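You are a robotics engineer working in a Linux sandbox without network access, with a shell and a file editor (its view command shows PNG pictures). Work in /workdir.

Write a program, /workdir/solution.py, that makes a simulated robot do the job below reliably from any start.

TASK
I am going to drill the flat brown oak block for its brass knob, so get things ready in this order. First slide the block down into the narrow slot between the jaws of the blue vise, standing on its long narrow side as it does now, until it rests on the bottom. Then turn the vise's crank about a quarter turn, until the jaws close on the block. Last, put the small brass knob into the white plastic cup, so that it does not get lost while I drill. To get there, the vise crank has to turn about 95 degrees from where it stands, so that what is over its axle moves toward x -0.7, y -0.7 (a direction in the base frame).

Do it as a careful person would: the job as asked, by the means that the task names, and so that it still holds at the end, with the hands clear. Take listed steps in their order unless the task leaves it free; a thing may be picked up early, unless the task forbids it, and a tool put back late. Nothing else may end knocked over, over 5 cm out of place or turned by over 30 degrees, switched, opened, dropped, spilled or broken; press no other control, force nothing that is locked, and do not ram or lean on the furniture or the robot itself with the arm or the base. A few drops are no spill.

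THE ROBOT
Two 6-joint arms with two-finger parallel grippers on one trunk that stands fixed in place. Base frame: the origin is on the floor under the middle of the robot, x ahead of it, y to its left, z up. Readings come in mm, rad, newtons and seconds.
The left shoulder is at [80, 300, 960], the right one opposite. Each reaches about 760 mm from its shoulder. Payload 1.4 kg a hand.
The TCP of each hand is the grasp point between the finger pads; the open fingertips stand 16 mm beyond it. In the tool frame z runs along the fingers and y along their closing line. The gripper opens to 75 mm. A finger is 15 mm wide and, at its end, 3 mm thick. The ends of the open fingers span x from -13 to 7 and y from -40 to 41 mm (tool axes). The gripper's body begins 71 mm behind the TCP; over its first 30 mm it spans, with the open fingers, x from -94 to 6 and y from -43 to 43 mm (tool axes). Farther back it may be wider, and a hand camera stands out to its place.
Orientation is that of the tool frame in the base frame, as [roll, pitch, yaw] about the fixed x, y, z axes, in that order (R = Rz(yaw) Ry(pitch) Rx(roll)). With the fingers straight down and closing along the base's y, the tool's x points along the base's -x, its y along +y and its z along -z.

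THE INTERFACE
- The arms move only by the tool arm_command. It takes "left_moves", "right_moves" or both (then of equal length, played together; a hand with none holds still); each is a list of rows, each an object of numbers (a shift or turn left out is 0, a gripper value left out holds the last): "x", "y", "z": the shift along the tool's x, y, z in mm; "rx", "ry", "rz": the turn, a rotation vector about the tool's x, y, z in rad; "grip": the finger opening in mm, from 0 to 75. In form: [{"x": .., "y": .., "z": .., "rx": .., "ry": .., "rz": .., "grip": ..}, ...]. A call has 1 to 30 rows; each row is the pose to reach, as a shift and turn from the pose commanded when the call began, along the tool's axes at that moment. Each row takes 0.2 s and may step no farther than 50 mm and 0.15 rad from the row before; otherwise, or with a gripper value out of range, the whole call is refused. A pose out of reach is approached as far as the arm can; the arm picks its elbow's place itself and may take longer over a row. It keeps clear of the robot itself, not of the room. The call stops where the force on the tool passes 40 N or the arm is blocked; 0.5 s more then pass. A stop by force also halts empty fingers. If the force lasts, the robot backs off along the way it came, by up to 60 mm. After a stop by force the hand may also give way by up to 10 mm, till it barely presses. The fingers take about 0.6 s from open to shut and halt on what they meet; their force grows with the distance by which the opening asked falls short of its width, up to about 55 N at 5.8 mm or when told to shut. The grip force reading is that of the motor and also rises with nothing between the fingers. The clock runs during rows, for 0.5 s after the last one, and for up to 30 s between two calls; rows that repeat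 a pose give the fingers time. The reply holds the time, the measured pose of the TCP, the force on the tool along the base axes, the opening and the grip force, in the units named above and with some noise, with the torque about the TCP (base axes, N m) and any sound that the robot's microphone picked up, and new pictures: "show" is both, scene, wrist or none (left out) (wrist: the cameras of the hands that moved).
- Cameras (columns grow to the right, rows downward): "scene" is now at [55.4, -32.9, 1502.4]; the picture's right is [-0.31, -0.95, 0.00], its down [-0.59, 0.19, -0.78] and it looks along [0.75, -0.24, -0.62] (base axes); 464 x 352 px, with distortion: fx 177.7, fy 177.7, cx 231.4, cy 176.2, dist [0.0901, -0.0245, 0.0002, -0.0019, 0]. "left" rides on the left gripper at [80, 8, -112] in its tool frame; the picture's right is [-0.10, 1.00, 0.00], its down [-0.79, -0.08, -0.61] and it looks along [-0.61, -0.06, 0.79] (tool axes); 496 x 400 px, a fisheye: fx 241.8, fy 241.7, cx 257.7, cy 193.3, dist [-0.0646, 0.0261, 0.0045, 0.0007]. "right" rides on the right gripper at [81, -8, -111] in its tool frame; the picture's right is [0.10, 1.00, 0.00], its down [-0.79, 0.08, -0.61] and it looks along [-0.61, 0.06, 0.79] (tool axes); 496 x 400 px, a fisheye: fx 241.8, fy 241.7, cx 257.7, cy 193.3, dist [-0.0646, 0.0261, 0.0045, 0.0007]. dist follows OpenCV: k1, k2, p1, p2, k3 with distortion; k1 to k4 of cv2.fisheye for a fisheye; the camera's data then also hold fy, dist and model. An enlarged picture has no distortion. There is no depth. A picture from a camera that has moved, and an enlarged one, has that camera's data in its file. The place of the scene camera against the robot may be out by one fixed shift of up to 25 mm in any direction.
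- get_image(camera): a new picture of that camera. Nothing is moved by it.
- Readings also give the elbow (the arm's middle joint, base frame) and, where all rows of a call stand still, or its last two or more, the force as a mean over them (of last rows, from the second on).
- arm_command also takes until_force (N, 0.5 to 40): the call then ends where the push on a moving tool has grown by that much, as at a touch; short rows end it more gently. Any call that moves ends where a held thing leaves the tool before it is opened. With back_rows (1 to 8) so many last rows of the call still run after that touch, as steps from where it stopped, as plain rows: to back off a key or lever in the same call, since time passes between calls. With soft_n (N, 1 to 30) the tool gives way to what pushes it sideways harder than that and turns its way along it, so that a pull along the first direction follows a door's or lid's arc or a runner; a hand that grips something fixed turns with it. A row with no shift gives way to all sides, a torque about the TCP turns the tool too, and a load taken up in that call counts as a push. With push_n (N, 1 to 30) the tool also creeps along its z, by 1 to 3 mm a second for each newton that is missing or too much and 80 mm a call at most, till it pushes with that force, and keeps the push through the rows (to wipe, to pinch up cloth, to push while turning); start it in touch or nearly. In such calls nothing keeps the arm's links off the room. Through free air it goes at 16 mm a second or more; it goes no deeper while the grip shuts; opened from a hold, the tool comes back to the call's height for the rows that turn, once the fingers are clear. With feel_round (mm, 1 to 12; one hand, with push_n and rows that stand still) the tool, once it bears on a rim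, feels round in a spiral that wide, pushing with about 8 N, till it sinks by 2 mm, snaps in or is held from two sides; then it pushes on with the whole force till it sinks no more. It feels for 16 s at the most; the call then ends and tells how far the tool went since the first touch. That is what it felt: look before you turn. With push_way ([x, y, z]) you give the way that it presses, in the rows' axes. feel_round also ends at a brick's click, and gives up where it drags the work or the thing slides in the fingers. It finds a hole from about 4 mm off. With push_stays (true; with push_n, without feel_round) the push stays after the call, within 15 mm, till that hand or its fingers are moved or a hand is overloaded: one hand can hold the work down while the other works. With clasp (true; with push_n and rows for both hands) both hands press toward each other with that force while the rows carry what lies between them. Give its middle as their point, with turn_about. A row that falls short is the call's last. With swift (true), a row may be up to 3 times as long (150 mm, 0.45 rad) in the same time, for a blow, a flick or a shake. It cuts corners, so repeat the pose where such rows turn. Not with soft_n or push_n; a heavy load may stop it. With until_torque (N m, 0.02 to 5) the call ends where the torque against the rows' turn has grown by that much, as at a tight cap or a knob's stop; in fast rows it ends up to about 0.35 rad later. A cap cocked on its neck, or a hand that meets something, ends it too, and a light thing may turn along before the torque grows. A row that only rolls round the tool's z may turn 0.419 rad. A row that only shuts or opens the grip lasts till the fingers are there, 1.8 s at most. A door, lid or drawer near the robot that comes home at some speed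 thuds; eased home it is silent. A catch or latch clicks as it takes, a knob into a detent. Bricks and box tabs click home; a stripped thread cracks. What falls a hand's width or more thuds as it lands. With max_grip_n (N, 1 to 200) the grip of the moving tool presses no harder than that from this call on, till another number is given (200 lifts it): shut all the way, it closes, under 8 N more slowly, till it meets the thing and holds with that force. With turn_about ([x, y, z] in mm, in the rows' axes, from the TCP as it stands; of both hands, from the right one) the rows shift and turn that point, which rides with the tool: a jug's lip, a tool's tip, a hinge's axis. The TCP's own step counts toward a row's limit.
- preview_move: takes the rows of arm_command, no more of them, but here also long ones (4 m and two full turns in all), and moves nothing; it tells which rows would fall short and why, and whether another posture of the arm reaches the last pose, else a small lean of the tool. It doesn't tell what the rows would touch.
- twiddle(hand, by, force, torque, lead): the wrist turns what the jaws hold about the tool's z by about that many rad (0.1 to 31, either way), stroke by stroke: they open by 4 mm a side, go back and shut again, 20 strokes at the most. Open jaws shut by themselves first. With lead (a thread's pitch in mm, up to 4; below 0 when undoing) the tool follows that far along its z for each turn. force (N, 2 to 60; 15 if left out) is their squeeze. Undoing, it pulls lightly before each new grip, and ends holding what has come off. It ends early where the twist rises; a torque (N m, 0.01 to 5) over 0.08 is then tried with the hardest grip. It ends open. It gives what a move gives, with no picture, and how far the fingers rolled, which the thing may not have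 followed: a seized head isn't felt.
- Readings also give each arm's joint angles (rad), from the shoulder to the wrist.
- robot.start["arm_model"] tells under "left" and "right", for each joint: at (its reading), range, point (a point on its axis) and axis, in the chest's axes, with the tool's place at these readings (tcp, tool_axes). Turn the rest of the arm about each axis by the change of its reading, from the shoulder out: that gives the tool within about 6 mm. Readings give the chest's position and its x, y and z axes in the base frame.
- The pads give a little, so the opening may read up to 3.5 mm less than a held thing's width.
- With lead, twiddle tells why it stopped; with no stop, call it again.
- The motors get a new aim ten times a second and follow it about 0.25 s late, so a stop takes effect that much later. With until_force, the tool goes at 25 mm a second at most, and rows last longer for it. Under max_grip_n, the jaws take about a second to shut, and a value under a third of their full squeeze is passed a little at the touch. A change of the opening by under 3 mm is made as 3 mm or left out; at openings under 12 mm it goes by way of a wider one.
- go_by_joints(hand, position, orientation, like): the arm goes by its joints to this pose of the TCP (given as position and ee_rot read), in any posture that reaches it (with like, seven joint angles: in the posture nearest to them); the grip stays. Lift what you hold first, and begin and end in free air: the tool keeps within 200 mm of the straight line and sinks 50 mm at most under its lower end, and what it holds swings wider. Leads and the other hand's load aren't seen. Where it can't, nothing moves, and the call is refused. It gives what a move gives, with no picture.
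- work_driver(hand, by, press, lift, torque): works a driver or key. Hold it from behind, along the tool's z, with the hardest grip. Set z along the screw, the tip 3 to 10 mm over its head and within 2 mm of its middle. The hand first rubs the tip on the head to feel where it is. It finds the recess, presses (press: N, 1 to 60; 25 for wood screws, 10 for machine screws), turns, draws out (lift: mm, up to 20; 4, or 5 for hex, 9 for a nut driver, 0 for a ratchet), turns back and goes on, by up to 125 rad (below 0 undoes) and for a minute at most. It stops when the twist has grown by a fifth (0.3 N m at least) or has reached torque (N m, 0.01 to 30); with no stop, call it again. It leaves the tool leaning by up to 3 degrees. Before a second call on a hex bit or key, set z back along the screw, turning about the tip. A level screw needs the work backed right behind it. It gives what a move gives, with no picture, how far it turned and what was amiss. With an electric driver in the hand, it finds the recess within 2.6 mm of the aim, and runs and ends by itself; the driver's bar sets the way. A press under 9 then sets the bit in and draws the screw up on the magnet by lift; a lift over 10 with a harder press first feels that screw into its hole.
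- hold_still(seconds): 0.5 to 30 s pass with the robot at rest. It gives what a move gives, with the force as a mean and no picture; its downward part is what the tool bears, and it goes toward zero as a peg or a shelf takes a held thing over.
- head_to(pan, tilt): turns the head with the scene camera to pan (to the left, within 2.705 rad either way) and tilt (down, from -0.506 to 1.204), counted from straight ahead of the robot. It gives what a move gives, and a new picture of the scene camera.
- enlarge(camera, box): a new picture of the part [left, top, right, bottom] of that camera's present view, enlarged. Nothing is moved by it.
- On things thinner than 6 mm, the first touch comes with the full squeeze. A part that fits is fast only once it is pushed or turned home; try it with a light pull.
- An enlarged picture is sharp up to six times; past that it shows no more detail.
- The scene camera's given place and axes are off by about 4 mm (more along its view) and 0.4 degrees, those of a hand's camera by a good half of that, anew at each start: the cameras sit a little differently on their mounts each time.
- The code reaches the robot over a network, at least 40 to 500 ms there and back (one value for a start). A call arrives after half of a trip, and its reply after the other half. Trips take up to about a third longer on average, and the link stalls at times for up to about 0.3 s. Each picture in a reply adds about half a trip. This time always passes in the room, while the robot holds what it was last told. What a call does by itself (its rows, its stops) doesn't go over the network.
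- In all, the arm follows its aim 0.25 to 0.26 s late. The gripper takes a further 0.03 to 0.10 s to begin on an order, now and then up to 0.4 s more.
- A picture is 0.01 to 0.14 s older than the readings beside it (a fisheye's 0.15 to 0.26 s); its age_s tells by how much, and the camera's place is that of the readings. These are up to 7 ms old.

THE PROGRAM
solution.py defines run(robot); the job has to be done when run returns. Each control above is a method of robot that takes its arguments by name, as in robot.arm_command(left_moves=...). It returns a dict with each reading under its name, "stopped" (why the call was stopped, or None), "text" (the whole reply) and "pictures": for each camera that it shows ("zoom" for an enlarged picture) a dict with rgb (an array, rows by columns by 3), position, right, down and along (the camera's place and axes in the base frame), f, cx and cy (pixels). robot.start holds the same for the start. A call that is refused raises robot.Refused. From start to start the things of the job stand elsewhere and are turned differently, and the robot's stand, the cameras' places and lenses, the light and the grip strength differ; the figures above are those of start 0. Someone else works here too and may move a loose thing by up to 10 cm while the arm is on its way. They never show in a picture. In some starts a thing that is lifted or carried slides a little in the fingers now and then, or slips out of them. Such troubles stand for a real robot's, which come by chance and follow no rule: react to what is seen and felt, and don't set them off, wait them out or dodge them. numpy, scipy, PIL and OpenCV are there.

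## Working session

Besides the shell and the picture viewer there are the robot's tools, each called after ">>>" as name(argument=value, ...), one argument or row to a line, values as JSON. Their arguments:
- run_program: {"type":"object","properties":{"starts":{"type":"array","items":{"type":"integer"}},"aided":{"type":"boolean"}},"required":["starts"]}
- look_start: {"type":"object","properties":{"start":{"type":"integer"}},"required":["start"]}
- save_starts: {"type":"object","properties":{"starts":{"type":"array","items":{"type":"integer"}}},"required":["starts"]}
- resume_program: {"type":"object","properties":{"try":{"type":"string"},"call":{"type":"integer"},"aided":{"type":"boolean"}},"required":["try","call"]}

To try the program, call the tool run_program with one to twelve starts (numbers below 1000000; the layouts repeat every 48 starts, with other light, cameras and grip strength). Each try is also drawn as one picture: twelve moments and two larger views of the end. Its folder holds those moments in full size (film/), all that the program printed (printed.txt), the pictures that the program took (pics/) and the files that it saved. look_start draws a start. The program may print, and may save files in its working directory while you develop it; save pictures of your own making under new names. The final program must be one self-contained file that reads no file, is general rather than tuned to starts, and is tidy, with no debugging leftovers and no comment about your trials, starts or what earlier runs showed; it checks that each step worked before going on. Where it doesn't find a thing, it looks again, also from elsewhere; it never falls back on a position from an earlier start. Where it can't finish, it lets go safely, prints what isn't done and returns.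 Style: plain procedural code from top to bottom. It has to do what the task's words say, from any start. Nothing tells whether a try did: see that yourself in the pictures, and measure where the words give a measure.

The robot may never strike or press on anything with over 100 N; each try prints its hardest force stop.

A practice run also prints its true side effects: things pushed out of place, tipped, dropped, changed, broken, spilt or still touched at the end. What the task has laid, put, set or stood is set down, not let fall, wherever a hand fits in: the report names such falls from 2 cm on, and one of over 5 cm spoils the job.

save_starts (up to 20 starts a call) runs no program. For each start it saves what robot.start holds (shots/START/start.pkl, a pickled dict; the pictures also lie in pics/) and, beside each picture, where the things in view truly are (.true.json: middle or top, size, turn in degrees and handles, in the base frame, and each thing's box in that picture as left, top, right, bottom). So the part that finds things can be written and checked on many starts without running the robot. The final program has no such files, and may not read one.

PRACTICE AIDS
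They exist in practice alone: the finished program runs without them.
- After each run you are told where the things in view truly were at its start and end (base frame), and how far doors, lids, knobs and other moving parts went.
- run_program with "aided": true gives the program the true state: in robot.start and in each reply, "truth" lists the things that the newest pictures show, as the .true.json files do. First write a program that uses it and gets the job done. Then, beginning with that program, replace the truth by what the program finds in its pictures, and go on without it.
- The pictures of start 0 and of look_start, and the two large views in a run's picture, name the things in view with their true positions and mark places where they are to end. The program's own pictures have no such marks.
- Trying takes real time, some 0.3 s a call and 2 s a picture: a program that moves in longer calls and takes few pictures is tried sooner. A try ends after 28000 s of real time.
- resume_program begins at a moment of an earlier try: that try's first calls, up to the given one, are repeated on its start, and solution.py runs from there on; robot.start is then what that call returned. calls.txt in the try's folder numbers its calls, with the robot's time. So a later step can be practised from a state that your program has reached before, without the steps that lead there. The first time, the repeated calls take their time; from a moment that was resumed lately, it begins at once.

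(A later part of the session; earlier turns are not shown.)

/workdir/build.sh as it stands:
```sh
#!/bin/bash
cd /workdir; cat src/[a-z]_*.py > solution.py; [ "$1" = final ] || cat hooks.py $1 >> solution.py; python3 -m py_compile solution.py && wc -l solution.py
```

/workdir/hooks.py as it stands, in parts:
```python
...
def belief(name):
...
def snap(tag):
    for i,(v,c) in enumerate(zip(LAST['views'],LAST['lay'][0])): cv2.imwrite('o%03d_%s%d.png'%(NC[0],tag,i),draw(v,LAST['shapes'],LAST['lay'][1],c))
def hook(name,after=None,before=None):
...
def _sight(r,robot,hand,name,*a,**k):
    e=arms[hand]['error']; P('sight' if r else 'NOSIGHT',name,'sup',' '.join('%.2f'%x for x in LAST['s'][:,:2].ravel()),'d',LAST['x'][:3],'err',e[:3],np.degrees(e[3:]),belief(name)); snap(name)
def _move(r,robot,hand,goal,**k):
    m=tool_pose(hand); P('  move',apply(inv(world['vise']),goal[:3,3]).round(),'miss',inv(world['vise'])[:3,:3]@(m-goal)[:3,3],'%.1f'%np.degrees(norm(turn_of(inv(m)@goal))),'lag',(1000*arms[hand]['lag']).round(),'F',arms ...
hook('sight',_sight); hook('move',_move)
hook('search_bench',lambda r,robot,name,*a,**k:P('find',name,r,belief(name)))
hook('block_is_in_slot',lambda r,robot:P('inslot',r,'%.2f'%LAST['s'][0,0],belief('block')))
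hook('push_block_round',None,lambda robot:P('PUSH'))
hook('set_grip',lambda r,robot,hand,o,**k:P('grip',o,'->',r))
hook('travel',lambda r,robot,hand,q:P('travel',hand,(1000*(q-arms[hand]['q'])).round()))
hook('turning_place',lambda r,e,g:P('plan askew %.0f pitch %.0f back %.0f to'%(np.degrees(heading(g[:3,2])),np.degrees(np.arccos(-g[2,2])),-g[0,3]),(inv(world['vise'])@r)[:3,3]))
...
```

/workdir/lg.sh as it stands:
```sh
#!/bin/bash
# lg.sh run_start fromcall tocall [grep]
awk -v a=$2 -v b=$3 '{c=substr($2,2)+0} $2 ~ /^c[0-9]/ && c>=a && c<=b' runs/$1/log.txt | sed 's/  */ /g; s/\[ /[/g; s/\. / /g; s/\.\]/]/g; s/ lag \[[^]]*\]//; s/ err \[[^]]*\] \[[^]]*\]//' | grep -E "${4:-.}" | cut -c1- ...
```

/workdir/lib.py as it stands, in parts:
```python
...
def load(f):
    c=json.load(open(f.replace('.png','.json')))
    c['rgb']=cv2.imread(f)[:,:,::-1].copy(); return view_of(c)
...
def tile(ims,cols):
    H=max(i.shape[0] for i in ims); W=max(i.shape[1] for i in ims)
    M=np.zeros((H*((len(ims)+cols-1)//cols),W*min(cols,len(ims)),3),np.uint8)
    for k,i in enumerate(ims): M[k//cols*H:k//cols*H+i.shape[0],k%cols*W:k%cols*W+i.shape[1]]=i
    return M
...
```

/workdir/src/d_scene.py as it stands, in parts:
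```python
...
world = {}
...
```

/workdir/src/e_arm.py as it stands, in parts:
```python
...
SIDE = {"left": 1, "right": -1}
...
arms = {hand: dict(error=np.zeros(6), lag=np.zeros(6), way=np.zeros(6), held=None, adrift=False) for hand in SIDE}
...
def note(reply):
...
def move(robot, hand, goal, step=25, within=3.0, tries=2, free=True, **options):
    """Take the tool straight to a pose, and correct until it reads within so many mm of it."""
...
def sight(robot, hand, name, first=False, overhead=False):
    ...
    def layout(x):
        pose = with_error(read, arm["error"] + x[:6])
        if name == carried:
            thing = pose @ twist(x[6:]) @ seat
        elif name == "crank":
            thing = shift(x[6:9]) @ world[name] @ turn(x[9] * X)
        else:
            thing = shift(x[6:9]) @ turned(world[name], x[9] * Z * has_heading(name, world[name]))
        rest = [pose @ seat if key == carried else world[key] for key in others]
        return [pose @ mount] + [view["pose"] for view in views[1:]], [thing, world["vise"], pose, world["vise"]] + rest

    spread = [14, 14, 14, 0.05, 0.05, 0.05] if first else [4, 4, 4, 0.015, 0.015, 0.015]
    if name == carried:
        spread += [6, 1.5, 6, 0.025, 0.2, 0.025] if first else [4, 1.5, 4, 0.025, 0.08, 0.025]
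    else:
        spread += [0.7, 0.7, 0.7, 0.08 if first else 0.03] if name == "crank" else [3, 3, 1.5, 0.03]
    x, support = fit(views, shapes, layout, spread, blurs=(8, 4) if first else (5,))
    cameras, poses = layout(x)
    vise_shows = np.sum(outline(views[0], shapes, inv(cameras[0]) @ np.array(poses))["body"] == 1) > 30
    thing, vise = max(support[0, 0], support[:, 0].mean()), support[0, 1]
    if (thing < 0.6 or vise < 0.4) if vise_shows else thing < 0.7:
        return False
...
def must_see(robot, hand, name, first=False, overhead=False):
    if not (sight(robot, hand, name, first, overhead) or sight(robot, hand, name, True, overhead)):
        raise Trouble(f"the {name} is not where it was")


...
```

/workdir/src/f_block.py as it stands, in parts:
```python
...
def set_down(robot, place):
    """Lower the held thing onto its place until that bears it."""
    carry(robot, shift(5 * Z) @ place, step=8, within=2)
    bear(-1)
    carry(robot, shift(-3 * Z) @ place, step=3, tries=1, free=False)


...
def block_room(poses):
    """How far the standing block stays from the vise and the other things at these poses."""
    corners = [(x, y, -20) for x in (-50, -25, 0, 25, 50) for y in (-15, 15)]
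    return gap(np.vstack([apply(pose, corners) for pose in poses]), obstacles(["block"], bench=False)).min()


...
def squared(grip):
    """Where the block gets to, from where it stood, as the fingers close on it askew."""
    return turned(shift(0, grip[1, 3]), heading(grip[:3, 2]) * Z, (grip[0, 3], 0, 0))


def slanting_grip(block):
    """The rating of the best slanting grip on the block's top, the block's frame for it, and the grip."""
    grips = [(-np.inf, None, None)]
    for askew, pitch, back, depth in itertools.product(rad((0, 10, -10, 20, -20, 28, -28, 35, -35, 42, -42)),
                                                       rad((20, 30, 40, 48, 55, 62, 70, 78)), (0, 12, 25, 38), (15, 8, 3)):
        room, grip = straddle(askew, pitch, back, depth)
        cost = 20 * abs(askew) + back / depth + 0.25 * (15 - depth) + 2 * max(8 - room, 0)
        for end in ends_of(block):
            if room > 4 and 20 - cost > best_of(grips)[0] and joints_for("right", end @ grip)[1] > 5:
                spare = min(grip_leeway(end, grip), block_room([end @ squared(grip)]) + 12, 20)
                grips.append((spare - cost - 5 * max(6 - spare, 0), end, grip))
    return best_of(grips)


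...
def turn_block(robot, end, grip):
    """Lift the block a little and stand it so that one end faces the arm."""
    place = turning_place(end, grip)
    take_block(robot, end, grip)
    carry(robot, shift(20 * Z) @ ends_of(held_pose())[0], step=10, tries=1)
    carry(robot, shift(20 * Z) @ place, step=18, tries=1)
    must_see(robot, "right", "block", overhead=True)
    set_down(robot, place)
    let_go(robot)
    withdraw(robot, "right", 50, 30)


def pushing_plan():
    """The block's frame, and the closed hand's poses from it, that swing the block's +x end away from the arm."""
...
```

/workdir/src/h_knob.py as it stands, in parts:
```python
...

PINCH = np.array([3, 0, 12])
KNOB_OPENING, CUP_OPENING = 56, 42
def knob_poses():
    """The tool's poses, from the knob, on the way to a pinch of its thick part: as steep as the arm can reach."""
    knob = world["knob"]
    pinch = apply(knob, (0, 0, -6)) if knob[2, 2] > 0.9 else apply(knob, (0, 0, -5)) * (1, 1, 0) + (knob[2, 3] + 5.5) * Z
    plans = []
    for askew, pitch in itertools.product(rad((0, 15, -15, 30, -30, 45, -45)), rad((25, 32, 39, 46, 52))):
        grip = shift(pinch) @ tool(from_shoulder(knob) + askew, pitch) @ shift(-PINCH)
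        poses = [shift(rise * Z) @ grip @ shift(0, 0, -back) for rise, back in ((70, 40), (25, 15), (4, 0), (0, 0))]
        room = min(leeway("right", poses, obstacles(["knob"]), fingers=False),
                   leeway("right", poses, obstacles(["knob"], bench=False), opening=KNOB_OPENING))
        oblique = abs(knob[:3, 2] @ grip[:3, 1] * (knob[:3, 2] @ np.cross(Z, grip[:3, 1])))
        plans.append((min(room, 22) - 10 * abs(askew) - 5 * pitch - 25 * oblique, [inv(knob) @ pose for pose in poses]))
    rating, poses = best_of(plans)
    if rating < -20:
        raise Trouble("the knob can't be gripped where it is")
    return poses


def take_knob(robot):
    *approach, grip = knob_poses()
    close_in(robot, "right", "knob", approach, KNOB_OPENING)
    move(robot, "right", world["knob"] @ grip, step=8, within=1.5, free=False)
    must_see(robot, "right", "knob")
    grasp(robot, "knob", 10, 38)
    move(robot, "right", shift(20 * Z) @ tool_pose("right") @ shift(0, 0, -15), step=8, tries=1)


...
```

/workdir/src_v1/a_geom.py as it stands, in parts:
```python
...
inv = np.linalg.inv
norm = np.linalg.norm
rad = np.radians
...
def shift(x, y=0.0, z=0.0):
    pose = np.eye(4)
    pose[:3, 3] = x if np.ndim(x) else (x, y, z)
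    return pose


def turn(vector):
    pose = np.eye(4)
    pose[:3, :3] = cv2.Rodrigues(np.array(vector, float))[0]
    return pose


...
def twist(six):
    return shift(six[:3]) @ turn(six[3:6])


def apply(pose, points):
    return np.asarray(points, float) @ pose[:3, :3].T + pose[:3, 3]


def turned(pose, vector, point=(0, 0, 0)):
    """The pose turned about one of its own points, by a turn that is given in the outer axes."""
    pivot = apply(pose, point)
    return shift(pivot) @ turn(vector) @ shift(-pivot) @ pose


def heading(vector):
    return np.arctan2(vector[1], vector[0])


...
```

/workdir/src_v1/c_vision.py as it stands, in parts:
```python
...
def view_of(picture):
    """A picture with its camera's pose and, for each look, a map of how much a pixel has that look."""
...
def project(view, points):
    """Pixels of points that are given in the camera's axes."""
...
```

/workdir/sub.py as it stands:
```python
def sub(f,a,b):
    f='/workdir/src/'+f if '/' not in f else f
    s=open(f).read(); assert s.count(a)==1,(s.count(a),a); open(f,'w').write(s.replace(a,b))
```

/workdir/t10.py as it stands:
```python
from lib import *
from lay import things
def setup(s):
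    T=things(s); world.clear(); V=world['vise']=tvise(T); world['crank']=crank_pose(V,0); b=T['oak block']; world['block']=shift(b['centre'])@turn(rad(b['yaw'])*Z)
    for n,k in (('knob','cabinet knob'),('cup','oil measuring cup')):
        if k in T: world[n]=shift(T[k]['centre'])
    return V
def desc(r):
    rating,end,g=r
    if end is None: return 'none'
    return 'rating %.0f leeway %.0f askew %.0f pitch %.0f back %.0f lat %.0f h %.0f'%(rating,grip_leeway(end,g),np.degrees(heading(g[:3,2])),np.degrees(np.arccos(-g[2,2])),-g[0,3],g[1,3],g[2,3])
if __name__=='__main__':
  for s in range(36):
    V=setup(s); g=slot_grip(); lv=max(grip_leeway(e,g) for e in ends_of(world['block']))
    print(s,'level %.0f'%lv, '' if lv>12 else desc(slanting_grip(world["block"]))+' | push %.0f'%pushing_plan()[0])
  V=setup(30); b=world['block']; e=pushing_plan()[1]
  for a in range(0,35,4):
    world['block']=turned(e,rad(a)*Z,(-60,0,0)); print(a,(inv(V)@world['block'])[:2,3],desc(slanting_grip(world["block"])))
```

View /workdir/m.png

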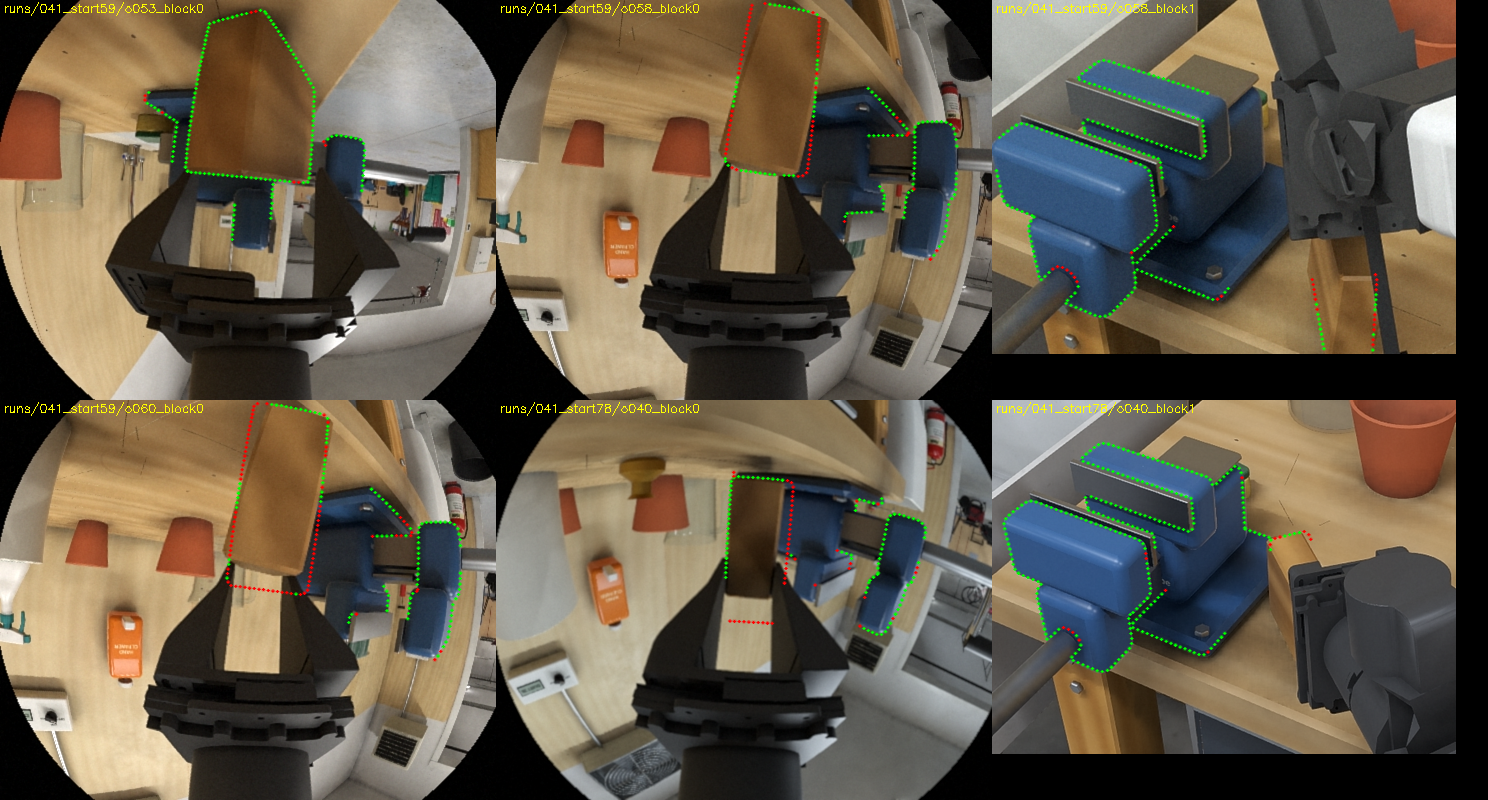

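```bash
cd /workdir; ./lg.sh 041_start59 36 53 "move|sight" | cut -c1-120; python3 - <<'E'
from sub import sub
sub('f_block.py','''    return turned(shift(0, grip[1, 3]), heading(grip[:3, 2]) * Z, (grip[0, 3], 0, 0))''',
'''    askew = heading(grip[:3, 2])
    return turned(shift(0, grip[1, 3]), askew * Z, (grip[0, 3], 0, 0)) @ shift(15 * abs(askew))''')
sub('f_block.py','''        cost = 20 * abs(askew) + back / depth + 0.25 * (15 - depth) + 2 * max(8 - room, 0)''',
'''        cost = 20 * abs(askew) + back / depth + (0.25 + abs(askew)) * (15 - depth) + 2 * max(8 - room, 0)''')
sub('f_block.py','''block_room([end @ squared(grip)]) + 12, 20)''','''2 * block_room([end @ squared(grip)]) + 4, 20)''')
sub('f_block.py','''    must_see(robot, "right", "block", overhead=True)
    set_down(robot, place)''','''    arms["right"]["taken at"] = place
    must_see(robot, "right", "block", overhead=True)
    set_down(robot, place)''')
sub('e_arm.py','''            thing = pose @ twist(x[6:]) @ seat''','''            thing = pose @ turn(x[9:]) @ seat @ shift(x[6:9])''')
sub('e_arm.py','''[6, 1.5, 6, 0.025, 0.2, 0.025] if first else''','''[12, 1.5, 6, 0.05, 0.2, 0.05] if first else''')
E
grep -n twist src/*.py; cat > t13.py <<'E'
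from t10 import *
V=setup(11); z=(inv(V)@world['block'])[2,3]
for x,y,h in ((35.6,-127.9,113),(30,-134,122),(38,-122,105),(42,-118,98),(45,-115,90)):
    world['block']=V@shift(x,y,z)@turn(rad(h)*Z); print(x,y,h,desc(slanting_grip(world['block'])),'push %.0f'%pushing_plan()[0])
E
python3 t13.py; python3 t10.py | grep -v "level [0-9]" | head -30
```

```text
 59.6 c38 sight block sup 0.98 0.78 d [1.3 -1.6 -3.3] [35.4 -128.8 -40.3] yaw 22.6 tilt 0.0 | true [35.6 -127.9 -41 ] ya
 62.7 c40 move [33 -153 31] miss [0.3 1.6 4.1] 0.4 F [-11 0 -3]
 62.7 c41 sight block sup 0.98 0.82 d [0.3 -1.1 1.3] [35.8 -127.5 -40.4] yaw 23.1 tilt 0.0 | true [35.6 -127.9 -41 ] yaw
 67.4 c44 move [36 -127 -6] miss [-1.2 -0.9 -5.2] 0.5 F [2 0 3]
 67.4 c45 sight block sup 0.96 0.73 d [-0.5 1.3 0.8] [35.9 -127.6 -40.7] yaw 23.1 tilt 0.0 | true [35.6 -127.9 -41 ] yaw
 71.2 c48 move [36 -128 -6] miss [-1.6 -2.4 -7.7] 1.1 F [5 -0 1]
 71.2 c49 sight block sup 0.94 0.75 d [-0.2 -0.5 -1 ] [35.6 -128 -41.1] yaw 23.0 tilt 0.0 | true [35.6 -127.9 -41 ] yaw 
 75.3 c52 move [36 -128 -7] miss [1.6 2.4 6.9] 0.9 F [2 1 1]
 75.3 c53 sight block sup 0.96 0.85 d [1.1 0.4 -0.6] [35.9 -127.1 -41 ] yaw 23.1 tilt 0.0 | true [35.6 -127.9 -41 ] yaw 
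src/a_geom.py:42:def twist(six):
35.6 -127.9 113 rating -13 leeway 6 askew -20 pitch 55 back -5 lat -2 h 22 push -17
30 -134 122 rating -22 leeway 5 askew -35 pitch 48 back 21 lat 2 h 22 push -8
38 -122 105 rating -9 leeway 4 askew -10 pitch 55 back -5 lat -1 h 22 push -18
42 -118 98 rating -9 leeway 14 askew -10 pitch 55 back -5 lat -1 h 22 push -17
45 -115 90 rating -6 leeway 7 askew 0 pitch 55 back -5 lat 0 h 22 push -16
0 level -16 rating 20 leeway 24 askew 0 pitch 55 back -5 lat 0 h 22 | push 12
1 level -16 rating 15 leeway 18 askew 0 pitch 70 back -2 lat 0 h 34 | push 11
2 level -16 rating 20 leeway 47 askew 0 pitch 40 back -0 lat 0 h 22 | push 15
3 level -16 rating 11 leeway 36 askew 0 pitch 48 back -2 lat 0 h 22 | push -1
5 level -16 rating 20 leeway 30 askew 0 pitch 40 back -0 lat 0 h 22 | push 15
6 level -146 rating 20 leeway 32 askew 0 pitch 55 back -5 lat 0 h 22 | push 10
8 level -16 rating 20 leeway 28 askew 0 pitch 55 back -5 lat 0 h 22 | push 16
10 level -16 rating 20 leeway 31 askew 0 pitch 40 back -0 lat 0 h 22 | push 19
11 level -207 rating -43 leeway 1 askew 42 pitch 78 back 31 lat -8 h 22 | push 2
13 level -16 rating 20 leeway 41 askew 0 pitch 30 back -0 lat 0 h 22 | push 13
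15 level -204 rating 8 leeway 21 askew -28 pitch 55 back 35 lat 6 h 22 | push 7
17 level -200 rating 17 leeway 26 askew -10 pitch 62 back -9 lat -2 h 22 | push 9
18 level -16 rating 20 leeway 34 askew 0 pitch 48 back -2 lat 0 h 22 | push 17
19 level -16 rating 20 leeway 47 askew 0 pitch 40 back -0 lat 0 h 22 | push 15
21 level -16 rating 20 leeway 22 askew 0 pitch 55 back -5 lat 0 h 22 | push 15
22 level -16 rating 5 leeway 8 askew 0 pitch 40 back -0 lat 0 h 34 | push 3
23 level -16 rating 13 leeway 16 askew 0 pitch 62 back 38 lat 0 h 22 | push 5
24 level -103 rating 15 leeway 22 askew -10 pitch 62 back 16 lat -0 h 22 | push 10
26 level -214 rating 9 leeway 21 askew -28 pitch 55 back 19 lat 1 h 22 | push 7
27 level -170 rating 15 leeway 22 askew -10 pitch 40 back 25 lat -0 h 22 | push 9
28 level -16 rating 17 leeway 26 askew -10 pitch 62 back -9 lat -2 h 22 | push 12
29 level -16 rating 20 leeway 20 askew 0 pitch 55 back -5 lat 0 h 22 | push 12
30 level -209 rating 1 leeway 18 askew 42 pitch 78 back 31 lat -8 h 22 | push 6
31 level -16 rating 20 leeway 30 askew 0 pitch 48 back -2 lat 0 h 22 | push 13
32 level -105 rating 11 leeway 22 askew -20 pitch 62 back 15 lat -1 h 22 | push 5
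33 level -181 rating 17 leeway 26 askew -10 pitch 40 back -0 lat -0 h 22 | push 8
34 level -16 rating 17 leeway 21 askew 0 pitch 55 back 38 lat 0 h 22 | push -10
35 level -12 rating 20 leeway 43 askew 0 pitch 40 back -0 lat 0 h 22 | push 18
0 [  23.5 -130. ] rating 1 leeway 18 askew 42 pitch 78 back 31 lat -8 h 22
4 [  25.3 -126.2] rating -2 leeway 13 askew 35 pitch 78 back 33 lat -7 h 22
```

```bash
cd /workdir; awk '{c=substr($2,2)+0} c>=36 && c<=53' runs/041_start59/log.txt | grep -E "move|travel" | sed 's/  */ /g' | cut -c1-150; echo; for r in runs/04[01]_*; do python3 - $r <<'E'
import sys,re,numpy as np
L=[l for l in open(sys.argv[1]+'/log.txt') if '  move' in l]
m=np.array([[float(x) for x in re.search(r'miss \[([^]]*)\]',l).group(1).split()] for l in L]); n=np.linalg.norm(m,axis=1)
print(sys.argv[1],len(L),'median %.1f p90 %.1f'%(np.median(n),np.percentile(n,90)))
E
done; head -c 1500 runs/041_start59/calls.txt | tail -n 5
```

```text
 59.6 c37 travel right [ -2. -13. 38. -13. 3. 3.]
 62.7 c40 move [ 33. -153. 31.] miss [0.3 1.6 4.1] 0.4 lag [ -3. -10. 29. -16. -4. 0.] F [-11. 0. -3.]
 67.4 c44 move [ 36. -127. -6.] miss [-1.2 -0.9 -5.2] 0.5 lag [-1. 3. -6. -0. -4. -3.] F [2. 0. 3.]
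 71.2 c48 move [ 36. -128. -6.] miss [-1.6 -2.4 -7.7] 1.1 lag [ 1. -1. -16. -1. -1. -0.] F [ 5. -0. 1.]
 75.3 c52 move [ 36. -128. -7.] miss [1.6 2.4 6.9] 0.9 lag [ 1. 4. 2. -1. -2. -0.] F [2. 1. 1.]

runs/040_start11 37 median 3.0 p90 7.4
runs/040_start13 33 median 2.3 p90 4.8
runs/040_start18 35 median 2.3 p90 7.4
runs/040_start21 38 median 2.0 p90 7.0
runs/040_start23 33 median 2.0 p90 4.8
runs/040_start30 22 median 4.7 p90 14.1
runs/040_start34 33 median 2.7 p90 4.8
runs/040_start74 36 median 2.8 p90 6.5
runs/041_start30 38 median 2.3 p90 4.2
runs/041_start48 40 median 2.6 p90 5.2
runs/041_start49 39 median 2.4 p90 7.3
runs/041_start50 38 median 2.4 p90 5.0
runs/041_start59 51 median 2.5 p90 5.9
runs/041_start63 47 median 2.2 p90 5.3
runs/041_start78 40 median 2.1 p90 5.7
runs/041_start80 37 median 2.2 p90 5.8
70 105.7 s enlarge
71 106.4 s enlarge
72 107.0 s enlarge
73 108.1 s enlarge
74 109.1 
```

```bash
cd /workdir; for r in runs/04[01]_*; do awk -v r=${r#runs/} '/  move/{m=$0} /sight/{n=$4} /grip 0 -> [1-9]/{ match(m,/miss \[[^]]*\]/); printf "%s %s; ", substr(n,1,2), substr(m,RSTART+5,RLENGTH-5)} END{print r}' $r/log.txt | sed 's/  */ /g; s/\[ /[/g'; done; ./lg.sh 041_start48 130 165
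```

```text
bl [1.6 -1. -4.8]; bl [-0.2 2.8 6.1]; cr [0.7 -0.8 -0.3]; kn [-0.7 -0.7 -0.9]; 040_start11
bl [-1.7 -1.3 -1.5]; bl [-0.4 -0.9 0.6]; cr [-0.4 0.8 0.5]; kn [0.1 1.3 0.2]; 040_start13
bl [0.4 -0.3 -0.3]; bl [-0.5 0.4 -0.7]; cr [-0.3 0.1 -0.9]; kn [-0.2 0.7 1.6]; 040_start18
bl [-0.1 0.8 0.3]; bl [-1. 0.2 -0.4]; bl [-0.8 0.6 0.6]; cr [-0. 0. 0.]; kn [0.3 0.5 0.8]; 040_start21
bl [0.7 -0.4 -0.3]; bl [0.3 0.7 0.9]; cr [0.1 -1.3 0.6]; kn [-1. -0.2 0.3]; 040_start23
040_start30
bl [0.4 0.4 -0.7]; bl [-1.3 -0.1 -1.1]; cr [-0.6 -1.1 -0.2]; kn [-0. -0.4 -0.6]; 040_start34
bl [0.4 -0.7 0. ]; bl [0. 0.1 -1.1]; cr [1.2 0.1 -3.4]; kn [-0.7 -0.4 0.3]; 040_start74
bl [-0.2 -0.4 1.1]; bl [0.9 0.7 0.1]; cr [-0.2 0.6 -0.3]; kn [-0.3 -0.6 1. ]; 041_start30
bl [-1.7 -1.3 -4.5]; bl [-0.1 -0.8 0.6]; cr [-0.7 -0. -0.4]; kn [-0.7 -0.2 -0.7]; 041_start48
bl [-0.1 1. 0.8]; bl [-2.2 -1.8 -4.4]; cr [-0.8 1.8 -0.3]; kn [0.8 -0.3 0.6]; 041_start49
bl [1. 2.3 2.9]; bl [0. 2.1 3.3]; cr [-0.1 -0.5 0.2]; kn [0.1 -0.3 1.3]; 041_start50
bl [1.6 2.4 6.9]; bl [1.2 0.9 0.7]; bl [-0.1 -0.5 1.5]; cr [0. 0.9 2.9]; kn [1.1 0.7 0.8]; 041_start59
bl [-1.2 -0.8 -1.1]; bl [0.3 -0.1 0.7]; cr [0.2 -0.3 1.4]; kn [0.3 -0.3 2.8]; kn [1.3 1.4 3.4]; kn [0.8 0.5 3.1]; 041_start63
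bl [0.1 1. 2.1]; bl [-0.5 0.8 -0.9]; cr [-0.6 -1. 0.4]; kn [0.6 -0.3 -0.3]; 041_start78
bl [0. 0.5 0.9]; bl [0.7 -0.7 0.1]; cr [1.1 -0.7 0.2]; kn [-0.1 -1.6 -1.8]; kn [-0.4 -1.2 0.5]; 041_start80
192.5 c130 crank angle 97.5 true 96.5 jaw 1.2
192.5 c132 find cup True [216.9 -222.9 -28.1] | true [218 -222.7 -28 ]
192.5 c134 find knob True [96 -292.9 -63.8] | true [99.2 -292 -65 ]
197.2 c135 grip 56 -> 55.3
201.7 c136 travel right [-5 1 18 -4 3 5]
201.7 c137 sight knob sup 0.98 0.88 d [-1.9 4 8.7] [97.4 -293.6 -63.9] | true [99.2 -292 -65 ]
204.1 c138 move [86 -303 -22] miss [-0 -0 -2.5] 0.5 F [1 -0 2]
204.1 c139 sight knob sup 0.93 0.85 d [-1.7 3.2 1 ] [98.1 -293.4 -64.4] | true [99.2 -292 -65 ]
207.4 c141 move [94 -297 -55] miss [0.6 -0.2 -1.1] 0.1 F [-6 0 -1]
207.4 c142 sight knob sup 0.71 0.77 d [-0.2 1.3 -1.4] [98.6 -292 -64.4] | true [99.2 -292 -65 ]
210.6 c144 move [95 -295 -59] miss [0.6 1.4 4.3] 0.6 F [2 -0 0]
210.6 c145 sight knob sup 0.67 0.78 d [-0.4 0.5 0.6] [98.7 -291.4 -64.5] | true [99.2 -292 -65 ]
212.8 c146 grip 0 -> 0.0
212.8 c146 TROUBLE in grasp the fingers did not close on the knob
214.1 c147 grip 50 -> 49.6
221.0 c149 travel right [-5 11 -16 3 -7 -1]
221.0 c151 find cup True [217.1 -222.9 -28.3] | true [218 -222.7 -28 ]
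221.0 c153 find knob True [82.7 -306.3 -64.5] | true [85.1 -306.1 -65 ]
225.2 c154 grip 56 -> 55.7
229.5 c155 travel right [-1 -8 23 -9 7 2]
229.5 c156 sight knob sup 0.97 0.93 d [-21.8 6.5 13.6] [84.1 -306 -64.5] | true [85.1 -306.1 -65 ]
233.0 c158 move [75 -314 -21] miss [-0.6 0.3 -0.2] 0.2 F [2 -0 2]
233.0 c159 sight knob sup 0.97 0.96 d [-1.4 2.1 0 ] [84.6 -305.6 -64.8] | true [85.1 -306.1 -65 ]
235.2 c160 move [82 -308 -55] miss [-0.8 -0.3 -0.4] 0.2 F [0 -0 3]
235.2 c161 sight knob sup 0.92 0.82 d [-0.9 2.3 -0.5] [84.8 -305.5 -64.9] | true [85.1 -306.1 -65 ]
239.3 c164 move [82 -308 -55] miss [0.9 0.2 4.4] 0.2 F [-5 0 -2]
239.3 c165 sight knob sup 0.94 0.85 d [-0 0.4 -0.2] [84.5 -305.1 -64.9] | true [85.1 -306.1 -65 ]
```

```bash
cd /workdir; ./lg.sh 041_start63 140 240 | cut -c1-135 | grep -v travel
```

```text
161.6 c141 move [38 -332 -56] miss [-0.8 -1 -1.3] 0.4 F [1 -1 -2]
161.6 c142 NOSIGHT knob sup 0.00 0.00 d [0 0 0] [39.6 -330 -66 ] | true [123.7 -351.9 -65 ]
161.6 c143 NOSIGHT knob sup 0.62 0.00 d [-11.8 49.3 -0 ] [39.6 -330 -66 ] | true [123.7 -351.9 -65 ]
161.6 c143 TROUBLE in take_knob the knob is not where it was
162.9 c144 grip 54.6 -> 54.6
169.7 c148 find cup True [208.4 -233.4 -26.9] | true [210 -231.6 -28 ]
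169.7 c150 find knob True [121.8 -352.9 -63.7] | true [123.7 -351.9 -65 ]
171.6 c151 grip 56 -> 54.6
175.6 c153 sight knob sup 0.98 0.82 d [10.3 -14.9 8.4] [121.8 -352.8 -63.9] | true [123.7 -351.9 -65 ]
178.1 c155 move [113 -360 -20] miss [1.3 1.4 1.4] 0.4 F [-2 -1 -4]
178.1 c156 sight knob sup 0.96 0.74 d [0.2 -0.2 -1.9] [121.9 -352.9 -63.7] | true [123.7 -351.9 -65 ]
181.2 c159 move [119 -355 -54] miss [-0.8 -1.5 -5.9] 0.5 F [7 -1 1]
181.2 c160 sight knob sup 0.94 0.62 d [-3 0.9 2.3] [123.4 -352.5 -64.1] | true [123.7 -351.9 -65 ]
184.0 c163 move [120 -355 -54] miss [-2.8 -3.3 -3.4] 1.1 F [6 -1 2]
184.0 c164 sight knob sup 0.93 0.62 d [-0.7 -0.2 0.3] [124.1 -352.8 -64.4] | true [123.7 -351.9 -65 ]
186.6 c167 move [121 -355 -55] miss [-2 1.4 1.7] 0.3 F [3 -1 -2]
186.6 c168 sight knob sup 0.91 0.68 d [-0.5 -0.9 -2 ] [124.2 -352.7 -64.5] | true [123.7 -351.9 -65 ]
188.7 c170 move [121 -355 -59] miss [0.3 -0.3 2.8] 0.4 F [-2 0 2]
188.7 c171 sight knob sup 0.94 0.66 d [0.7 0.6 0.5] [123.8 -353.7 -64.8] | true [123.7 -351.9 -65 ]
190.4 c172 grip 0 -> 29.9
192.6 c173 STOP stopped in row 5 (right hand): the held thing left the tool; the commanded pose is now the measured one
192.6 c173 SLIP knob 2.2 s after grip [120 -354.7 -27.4] | true [113.8 -358.9 -65 ]
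192.6 c173 TROUBLE in move the knob has slipped out of the fingers
193.6 c174 grip 50 -> 49.6
200.1 c178 find cup True [208.2 -233.5 -26.8] | true [210 -231.6 -28 ]
200.1 c180 find knob True [112.1 -359.9 -64 ] | true [113.8 -358.9 -65 ]
201.9 c181 grip 56 -> 55.7
205.9 c183 sight knob sup 0.97 0.82 d [10.9 -15.6 5.5] [111.8 -359.9 -64.2] | true [113.8 -358.9 -65 ]
208.4 c185 move [103 -367 -21] miss [-0.5 0.1 1.4] 0.3 F [-7 1 -3]
208.4 c186 sight knob sup 0.97 0.79 d [-0.9 1.7 2.5] [112.4 -359.6 -64.8] | true [113.8 -358.9 -65 ]
210.9 c188 move [109 -362 -55] miss [-0.3 0 -0.9] 0.1 F [-6 -0 -1]
210.9 c189 sight knob sup 0.94 0.73 d [-1.7 0.2 -0.1] [112.5 -358.8 -64.8] | true [113.8 -358.9 -65 ]
212.7 c191 move [110 -361 -59] miss [1.3 1.4 3.4] 0.4 F [-6 1 -1]
212.7 c192 sight knob sup 0.92 0.75 d [-0.6 0.5 -0.9] [112.5 -358.5 -64.9] | true [113.8 -358.9 -65 ]
214.5 c193 grip 0 -> 29.8
216.1 c194 move [104 -365 -25] miss [1.9 1.7 1.1] 0.2 F [-3 1 -4]
218.7 c195 STOP stopped in row 8 (right hand): the held thing left the tool; the commanded pose is now the measured one
218.7 c195 SLIP knob 4.2 s after grip [158.2 -279.7 82.9] | true [173.9 -263.5 -64 ]
218.7 c195 TROUBLE in move the knob has slipped out of the fingers
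219.9 c196 grip 50 -> 49.8
226.6 c200 find cup True [225.9 -213.3 -26.4] | true [228.4 -211.8 -28 ]
226.6 c202 find knob True [174.5 -264 -64.6] | true [173.9 -263.5 -64 ]
228.7 c203 grip 56 -> 55.7
232.9 c205 sight knob sup 0.92 0.80 d [12.8 -15.7 5.8] [173.8 -262.5 -64.8] | true [173.9 -263.5 -64 ]
235.1 c207 move [157 -279 -15] miss [-0.3 1.4 0.8] 0.4 F [4 0 2]
235.1 c208 sight knob sup 1.00 0.70 d [0.1 2 -1.7] [173.6 -261.4 -64.7] | true [173.9 -263.5 -64 ]
236.6 c209 move [165 -270 -45] miss [0 -1.3 -0.5] 0.3 F [-5 0 -1]
236.6 c210 sight knob sup 0.99 0.69 d [2.4 2.4 2.8] [173.4 -260.8 -65.4] | true [173.9 -263.5 -64 ]
239.2 c213 move [165 -270 -46] miss [-0.2 -1.2 -2.2] 0.4 F [6 -0 -0]
239.2 c214 sight knob sup 0.99 0.74 d [1.7 0.6 -0.7] [173.7 -259.2 -65.5] | true [173.9 -263.5 -64 ]
241.1 c216 move [165 -268 -46] miss [-0.5 -0.8 0.3] 0.3 F [3 -1 -0]
241.1 c217 sight knob sup 1.00 0.75 d [1.5 0.9 0.8] [173.6 -258 -65.6] | true [173.9 -263.5 -64 ]
242.9 c219 move [165 -267 -50] miss [0.8 0.5 3.1] 0.5 F [0 -0 2]
242.9 c220 sight knob sup 0.99 0.78 d [0.6 -0.4 0.3] [173.3 -257.2 -65.5] | true [173.9 -263.5 -64 ]
244.6 c221 grip 0 -> 29.4
246.1 c222 move [158 -275 -19] miss [0 2.6 1.6] 0.4 F [11 -0 -0]
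248.7 c224 move [168 -268 78] miss [-0.4 -0.6 -1.6] 0.1 F [7 -0 3]
248.7 c225 sight cup sup 0.91 0.78 d [-7.2 1.1 2.8] [224.9 -211.8 -26.6] | true [228.4 -211.8 -28 ]
251.6 c227 move [218 -218 63] miss [0.8 0.1 1.1] 0.2 F [-8 -1 -2]
251.6 c228 sight cup sup 0.83 0.48 d [-0.2 0.1 -2.4] [224.6 -212.2 -28.2] | true [228.4 -211.8 -28 ]
254.0 c230 move [218 -219 40] miss [0.5 1.2 6.4] 0.7 F [6 -1 -1]
255.4 c231 move [218 -219 26] miss [-0.6 -0.7 -2.2] 0.3 F [-0 -1 -0]
256.6 c232 grip 42 -> 42.4
256.6 c232 released
258.4 c233 move [218 -219 77] miss [-2 -1.6 3.8] 0.3 F [-10 0 -3]
259.6 c234 move [168 -268 78] miss [1.7 0.8 -3.6] 0.5 F [8 -0 3]
264.6 c237 find cup True [227.4 -213.8 -26.5] | true [229.1 -212.6 -28 ]
264.6 c239 find knob False -
264.6 c240 inslot True 0.97 [4.3 -0.6 37.3] yaw 0.7 tilt 0.0 | true [4.2 -0.4 37 ] yaw 1 tilt 0
264.6 c240 end
```

```bash
cd /workdir; d=runs/041_start63; python3 - <<'E'
import cv2,numpy as np
d='/workdir/runs/041_start63/'
fs=[d+'o171_knob0.png',d+'o192_knob0.png',d+'o220_knob0.png',d+'o225_cup0.png',d+'o228_cup0.png']
import glob
fs+=sorted(glob.glob('/workdir/runs/041_start50/o*_cup0.png'))[:1]+sorted(glob.glob('/workdir/runs/041_start80/o*_cup0.png'))[:1]+sorted(glob.glob('/workdir/runs/041_start49/o*_cup0.png'))[:1]
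ims=[cv2.resize(cv2.imread(f)[100:260,170:350],None,fx=2.2,fy=2.2,interpolation=cv2.INTER_CUBIC) for f in fs]
cv2.imwrite('/workdir/m.png',np.vstack([np.hstack(ims[:4]),np.hstack(ims[4:8])]))
E
```

```text
(no output)
```

View /workdir/m.png

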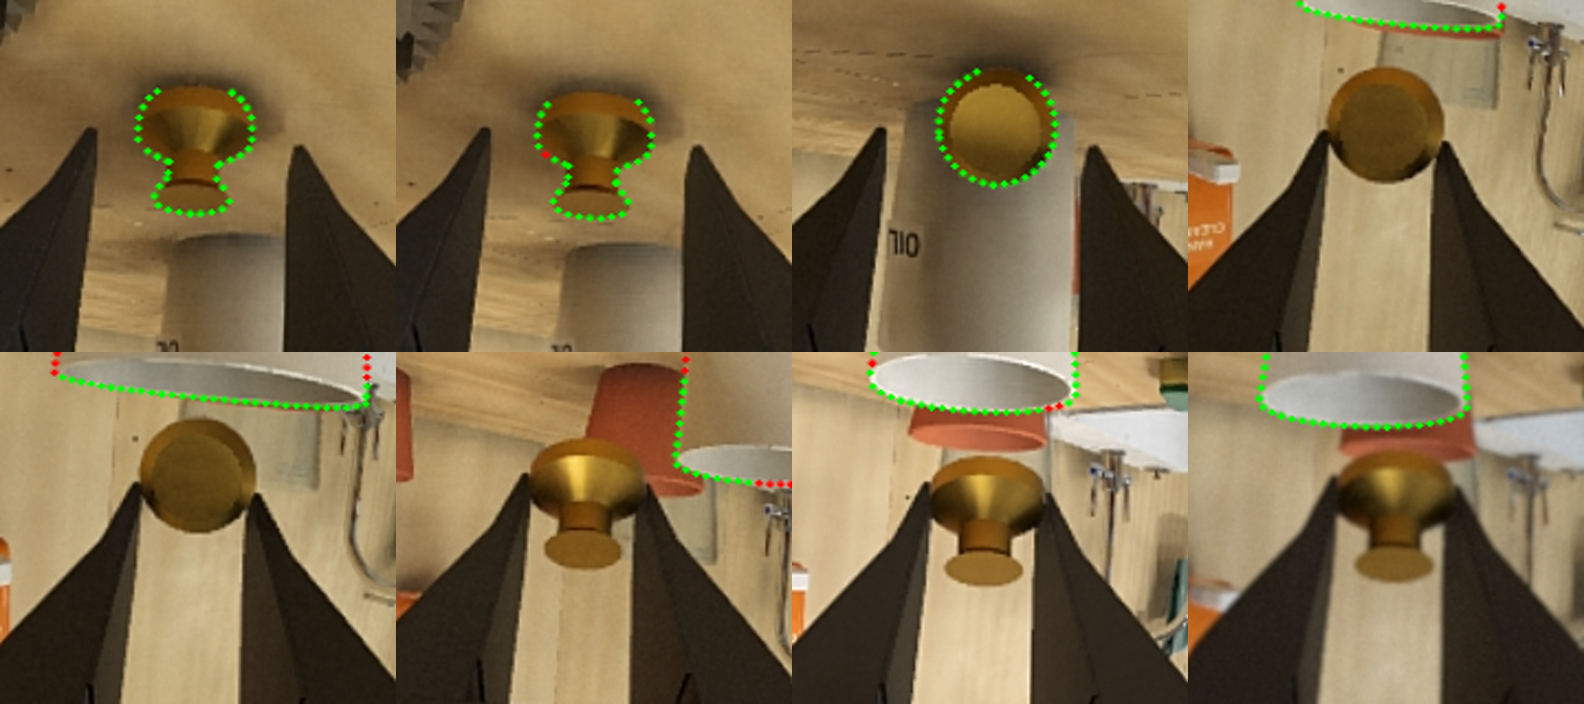

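```bash
cd /workdir; cat > t14.py <<'E'
from lib import *
import pickle
ims=[]
for s in (0,1,2,3,15,30):
    st=pickle.load(open(f'shots/{s}/start.pkl','rb')); note(st); v=view_of(st['pictures']['right']); m=inv(arms['right']['read'])@v['pose']
    print(s,m[:3,3],m[:3,2].round(3)*100,v['f'],v['cx'],v['cy'])
    im=cv2.resize(np.asarray(v['rgb'])[:,:,::-1],None,fx=5,fy=5,interpolation=cv2.INTER_CUBIC)
    for p,c in (((7,16),(0,0,255)),((-3,16),(0,255,0)),((-13,16),(255,0,0)),((3,12),(0,255,255)),((0,0),(255,255,255))):
        for sd in (-1,1):
            u=project(v,apply(inv(m),(p[0],sd*37.5,p[1]))); cv2.circle(im,tuple(int((x+.5)*5) for x in u),3,c,-1)
    cx,cy=int(v['cx']*5),int(v['cy']*5); ims.append(im[cy-260:cy+90,cx-400:cx+400])
cv2.imwrite('m.png',tile(ims,2))
E
python3 t14.py
```

```text
0 [  80.3   -8.4 -111.3] [-60.9   6.1  79.1] 241.8 257.7 193.3
1 [  78.4   -7.9 -112.4] [-61.    6.1  79. ] 241.8 257.7 193.3
2 [  79.7   -8.4 -112.1] [-61.1   5.9  79. ] 241.8 257.7 193.3
3 [  78.4   -8.5 -112.4] [-61.   6.  79.] 241.8 257.7 193.3
15 [  78.7   -7.6 -112.3] [-61.   6.  79.] 241.8 257.7 193.3
30 [  79.1   -6.8 -112.1] [-60.8   5.9  79.1] 241.8 257.7 193.3
```

View /workdir/m.png

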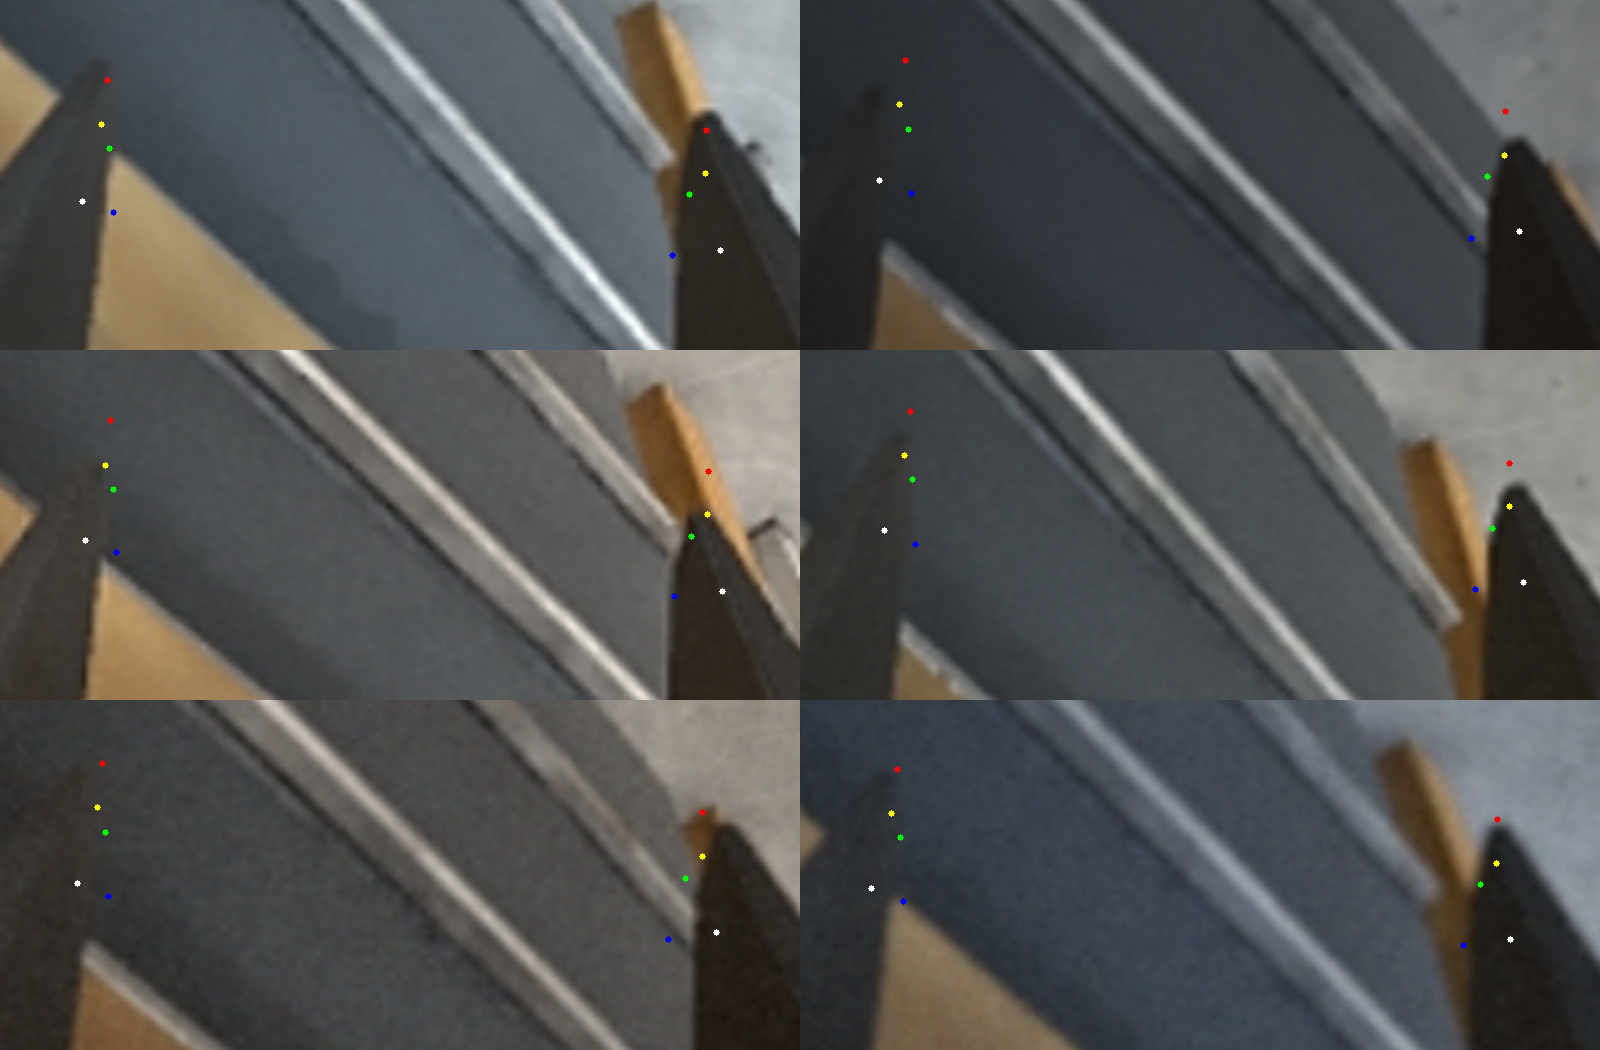

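```bash
cd /workdir; python3 - <<'E'
from sub import sub
sub('h_knob.py','PINCH = np.array([3, 0, 12])','PINCH = np.array([2, 0, 11])')
sub('h_knob.py','''    pinch = apply(knob, (0, 0, -6)) if knob[2, 2] > 0.9 else apply(knob, (0, 0, -5)) * (1, 1, 0) + (knob[2, 3] + 5.5) * Z
''','''    pinch = apply(knob, (0, 0, -7))
''')
sub('h_knob.py','((70, 40), (25, 15), (4, 0), (0, 0))','((70, 40), (25, 15), (5, 0), (-7, 0))')
sub('h_knob.py','''    move(robot, "right", world["knob"] @ grip, step=8, within=1.5, free=False)''','''    move(robot, "right", world["knob"] @ grip, step=4, tries=1, free=False)''')
sub('h_knob.py','''def take_knob(robot):
''','''def take_knob(robot):
    """Go down round the knob until the fingertips rest on the bench, and lift it."""
''')
sub('a_geom.py','''def twist(six):
    return shift(six[:3]) @ turn(six[3:6])


''','')
sub('/workdir/hooks.py','''hook('sight',_sight); hook('move',_move)''','''hook('sight',_sight); hook('move',_move)
_send=send
def send(robot,hand,commands,**k):
    q0=arms[hand]['q']; lag=arms[hand]['lag']; _send(robot,hand,commands,**k)
    open('fol.txt','a').write(' '.join('%.4f'%x for x in np.r_[NC[0],SIDE[hand],len(commands),bool(arms[hand]['held']),q0,commands[-1],arms[hand]['q'],arms[hand]['way'],lag])+'\\n')''')
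sub('/workdir/hooks.py','''belief(name)); snap(name)''','''belief(name),'KNOB '+belief('knob') if name=='cup' else ''); snap(name)''')
E
./build.sh
```

```text
1509 solution.py
```

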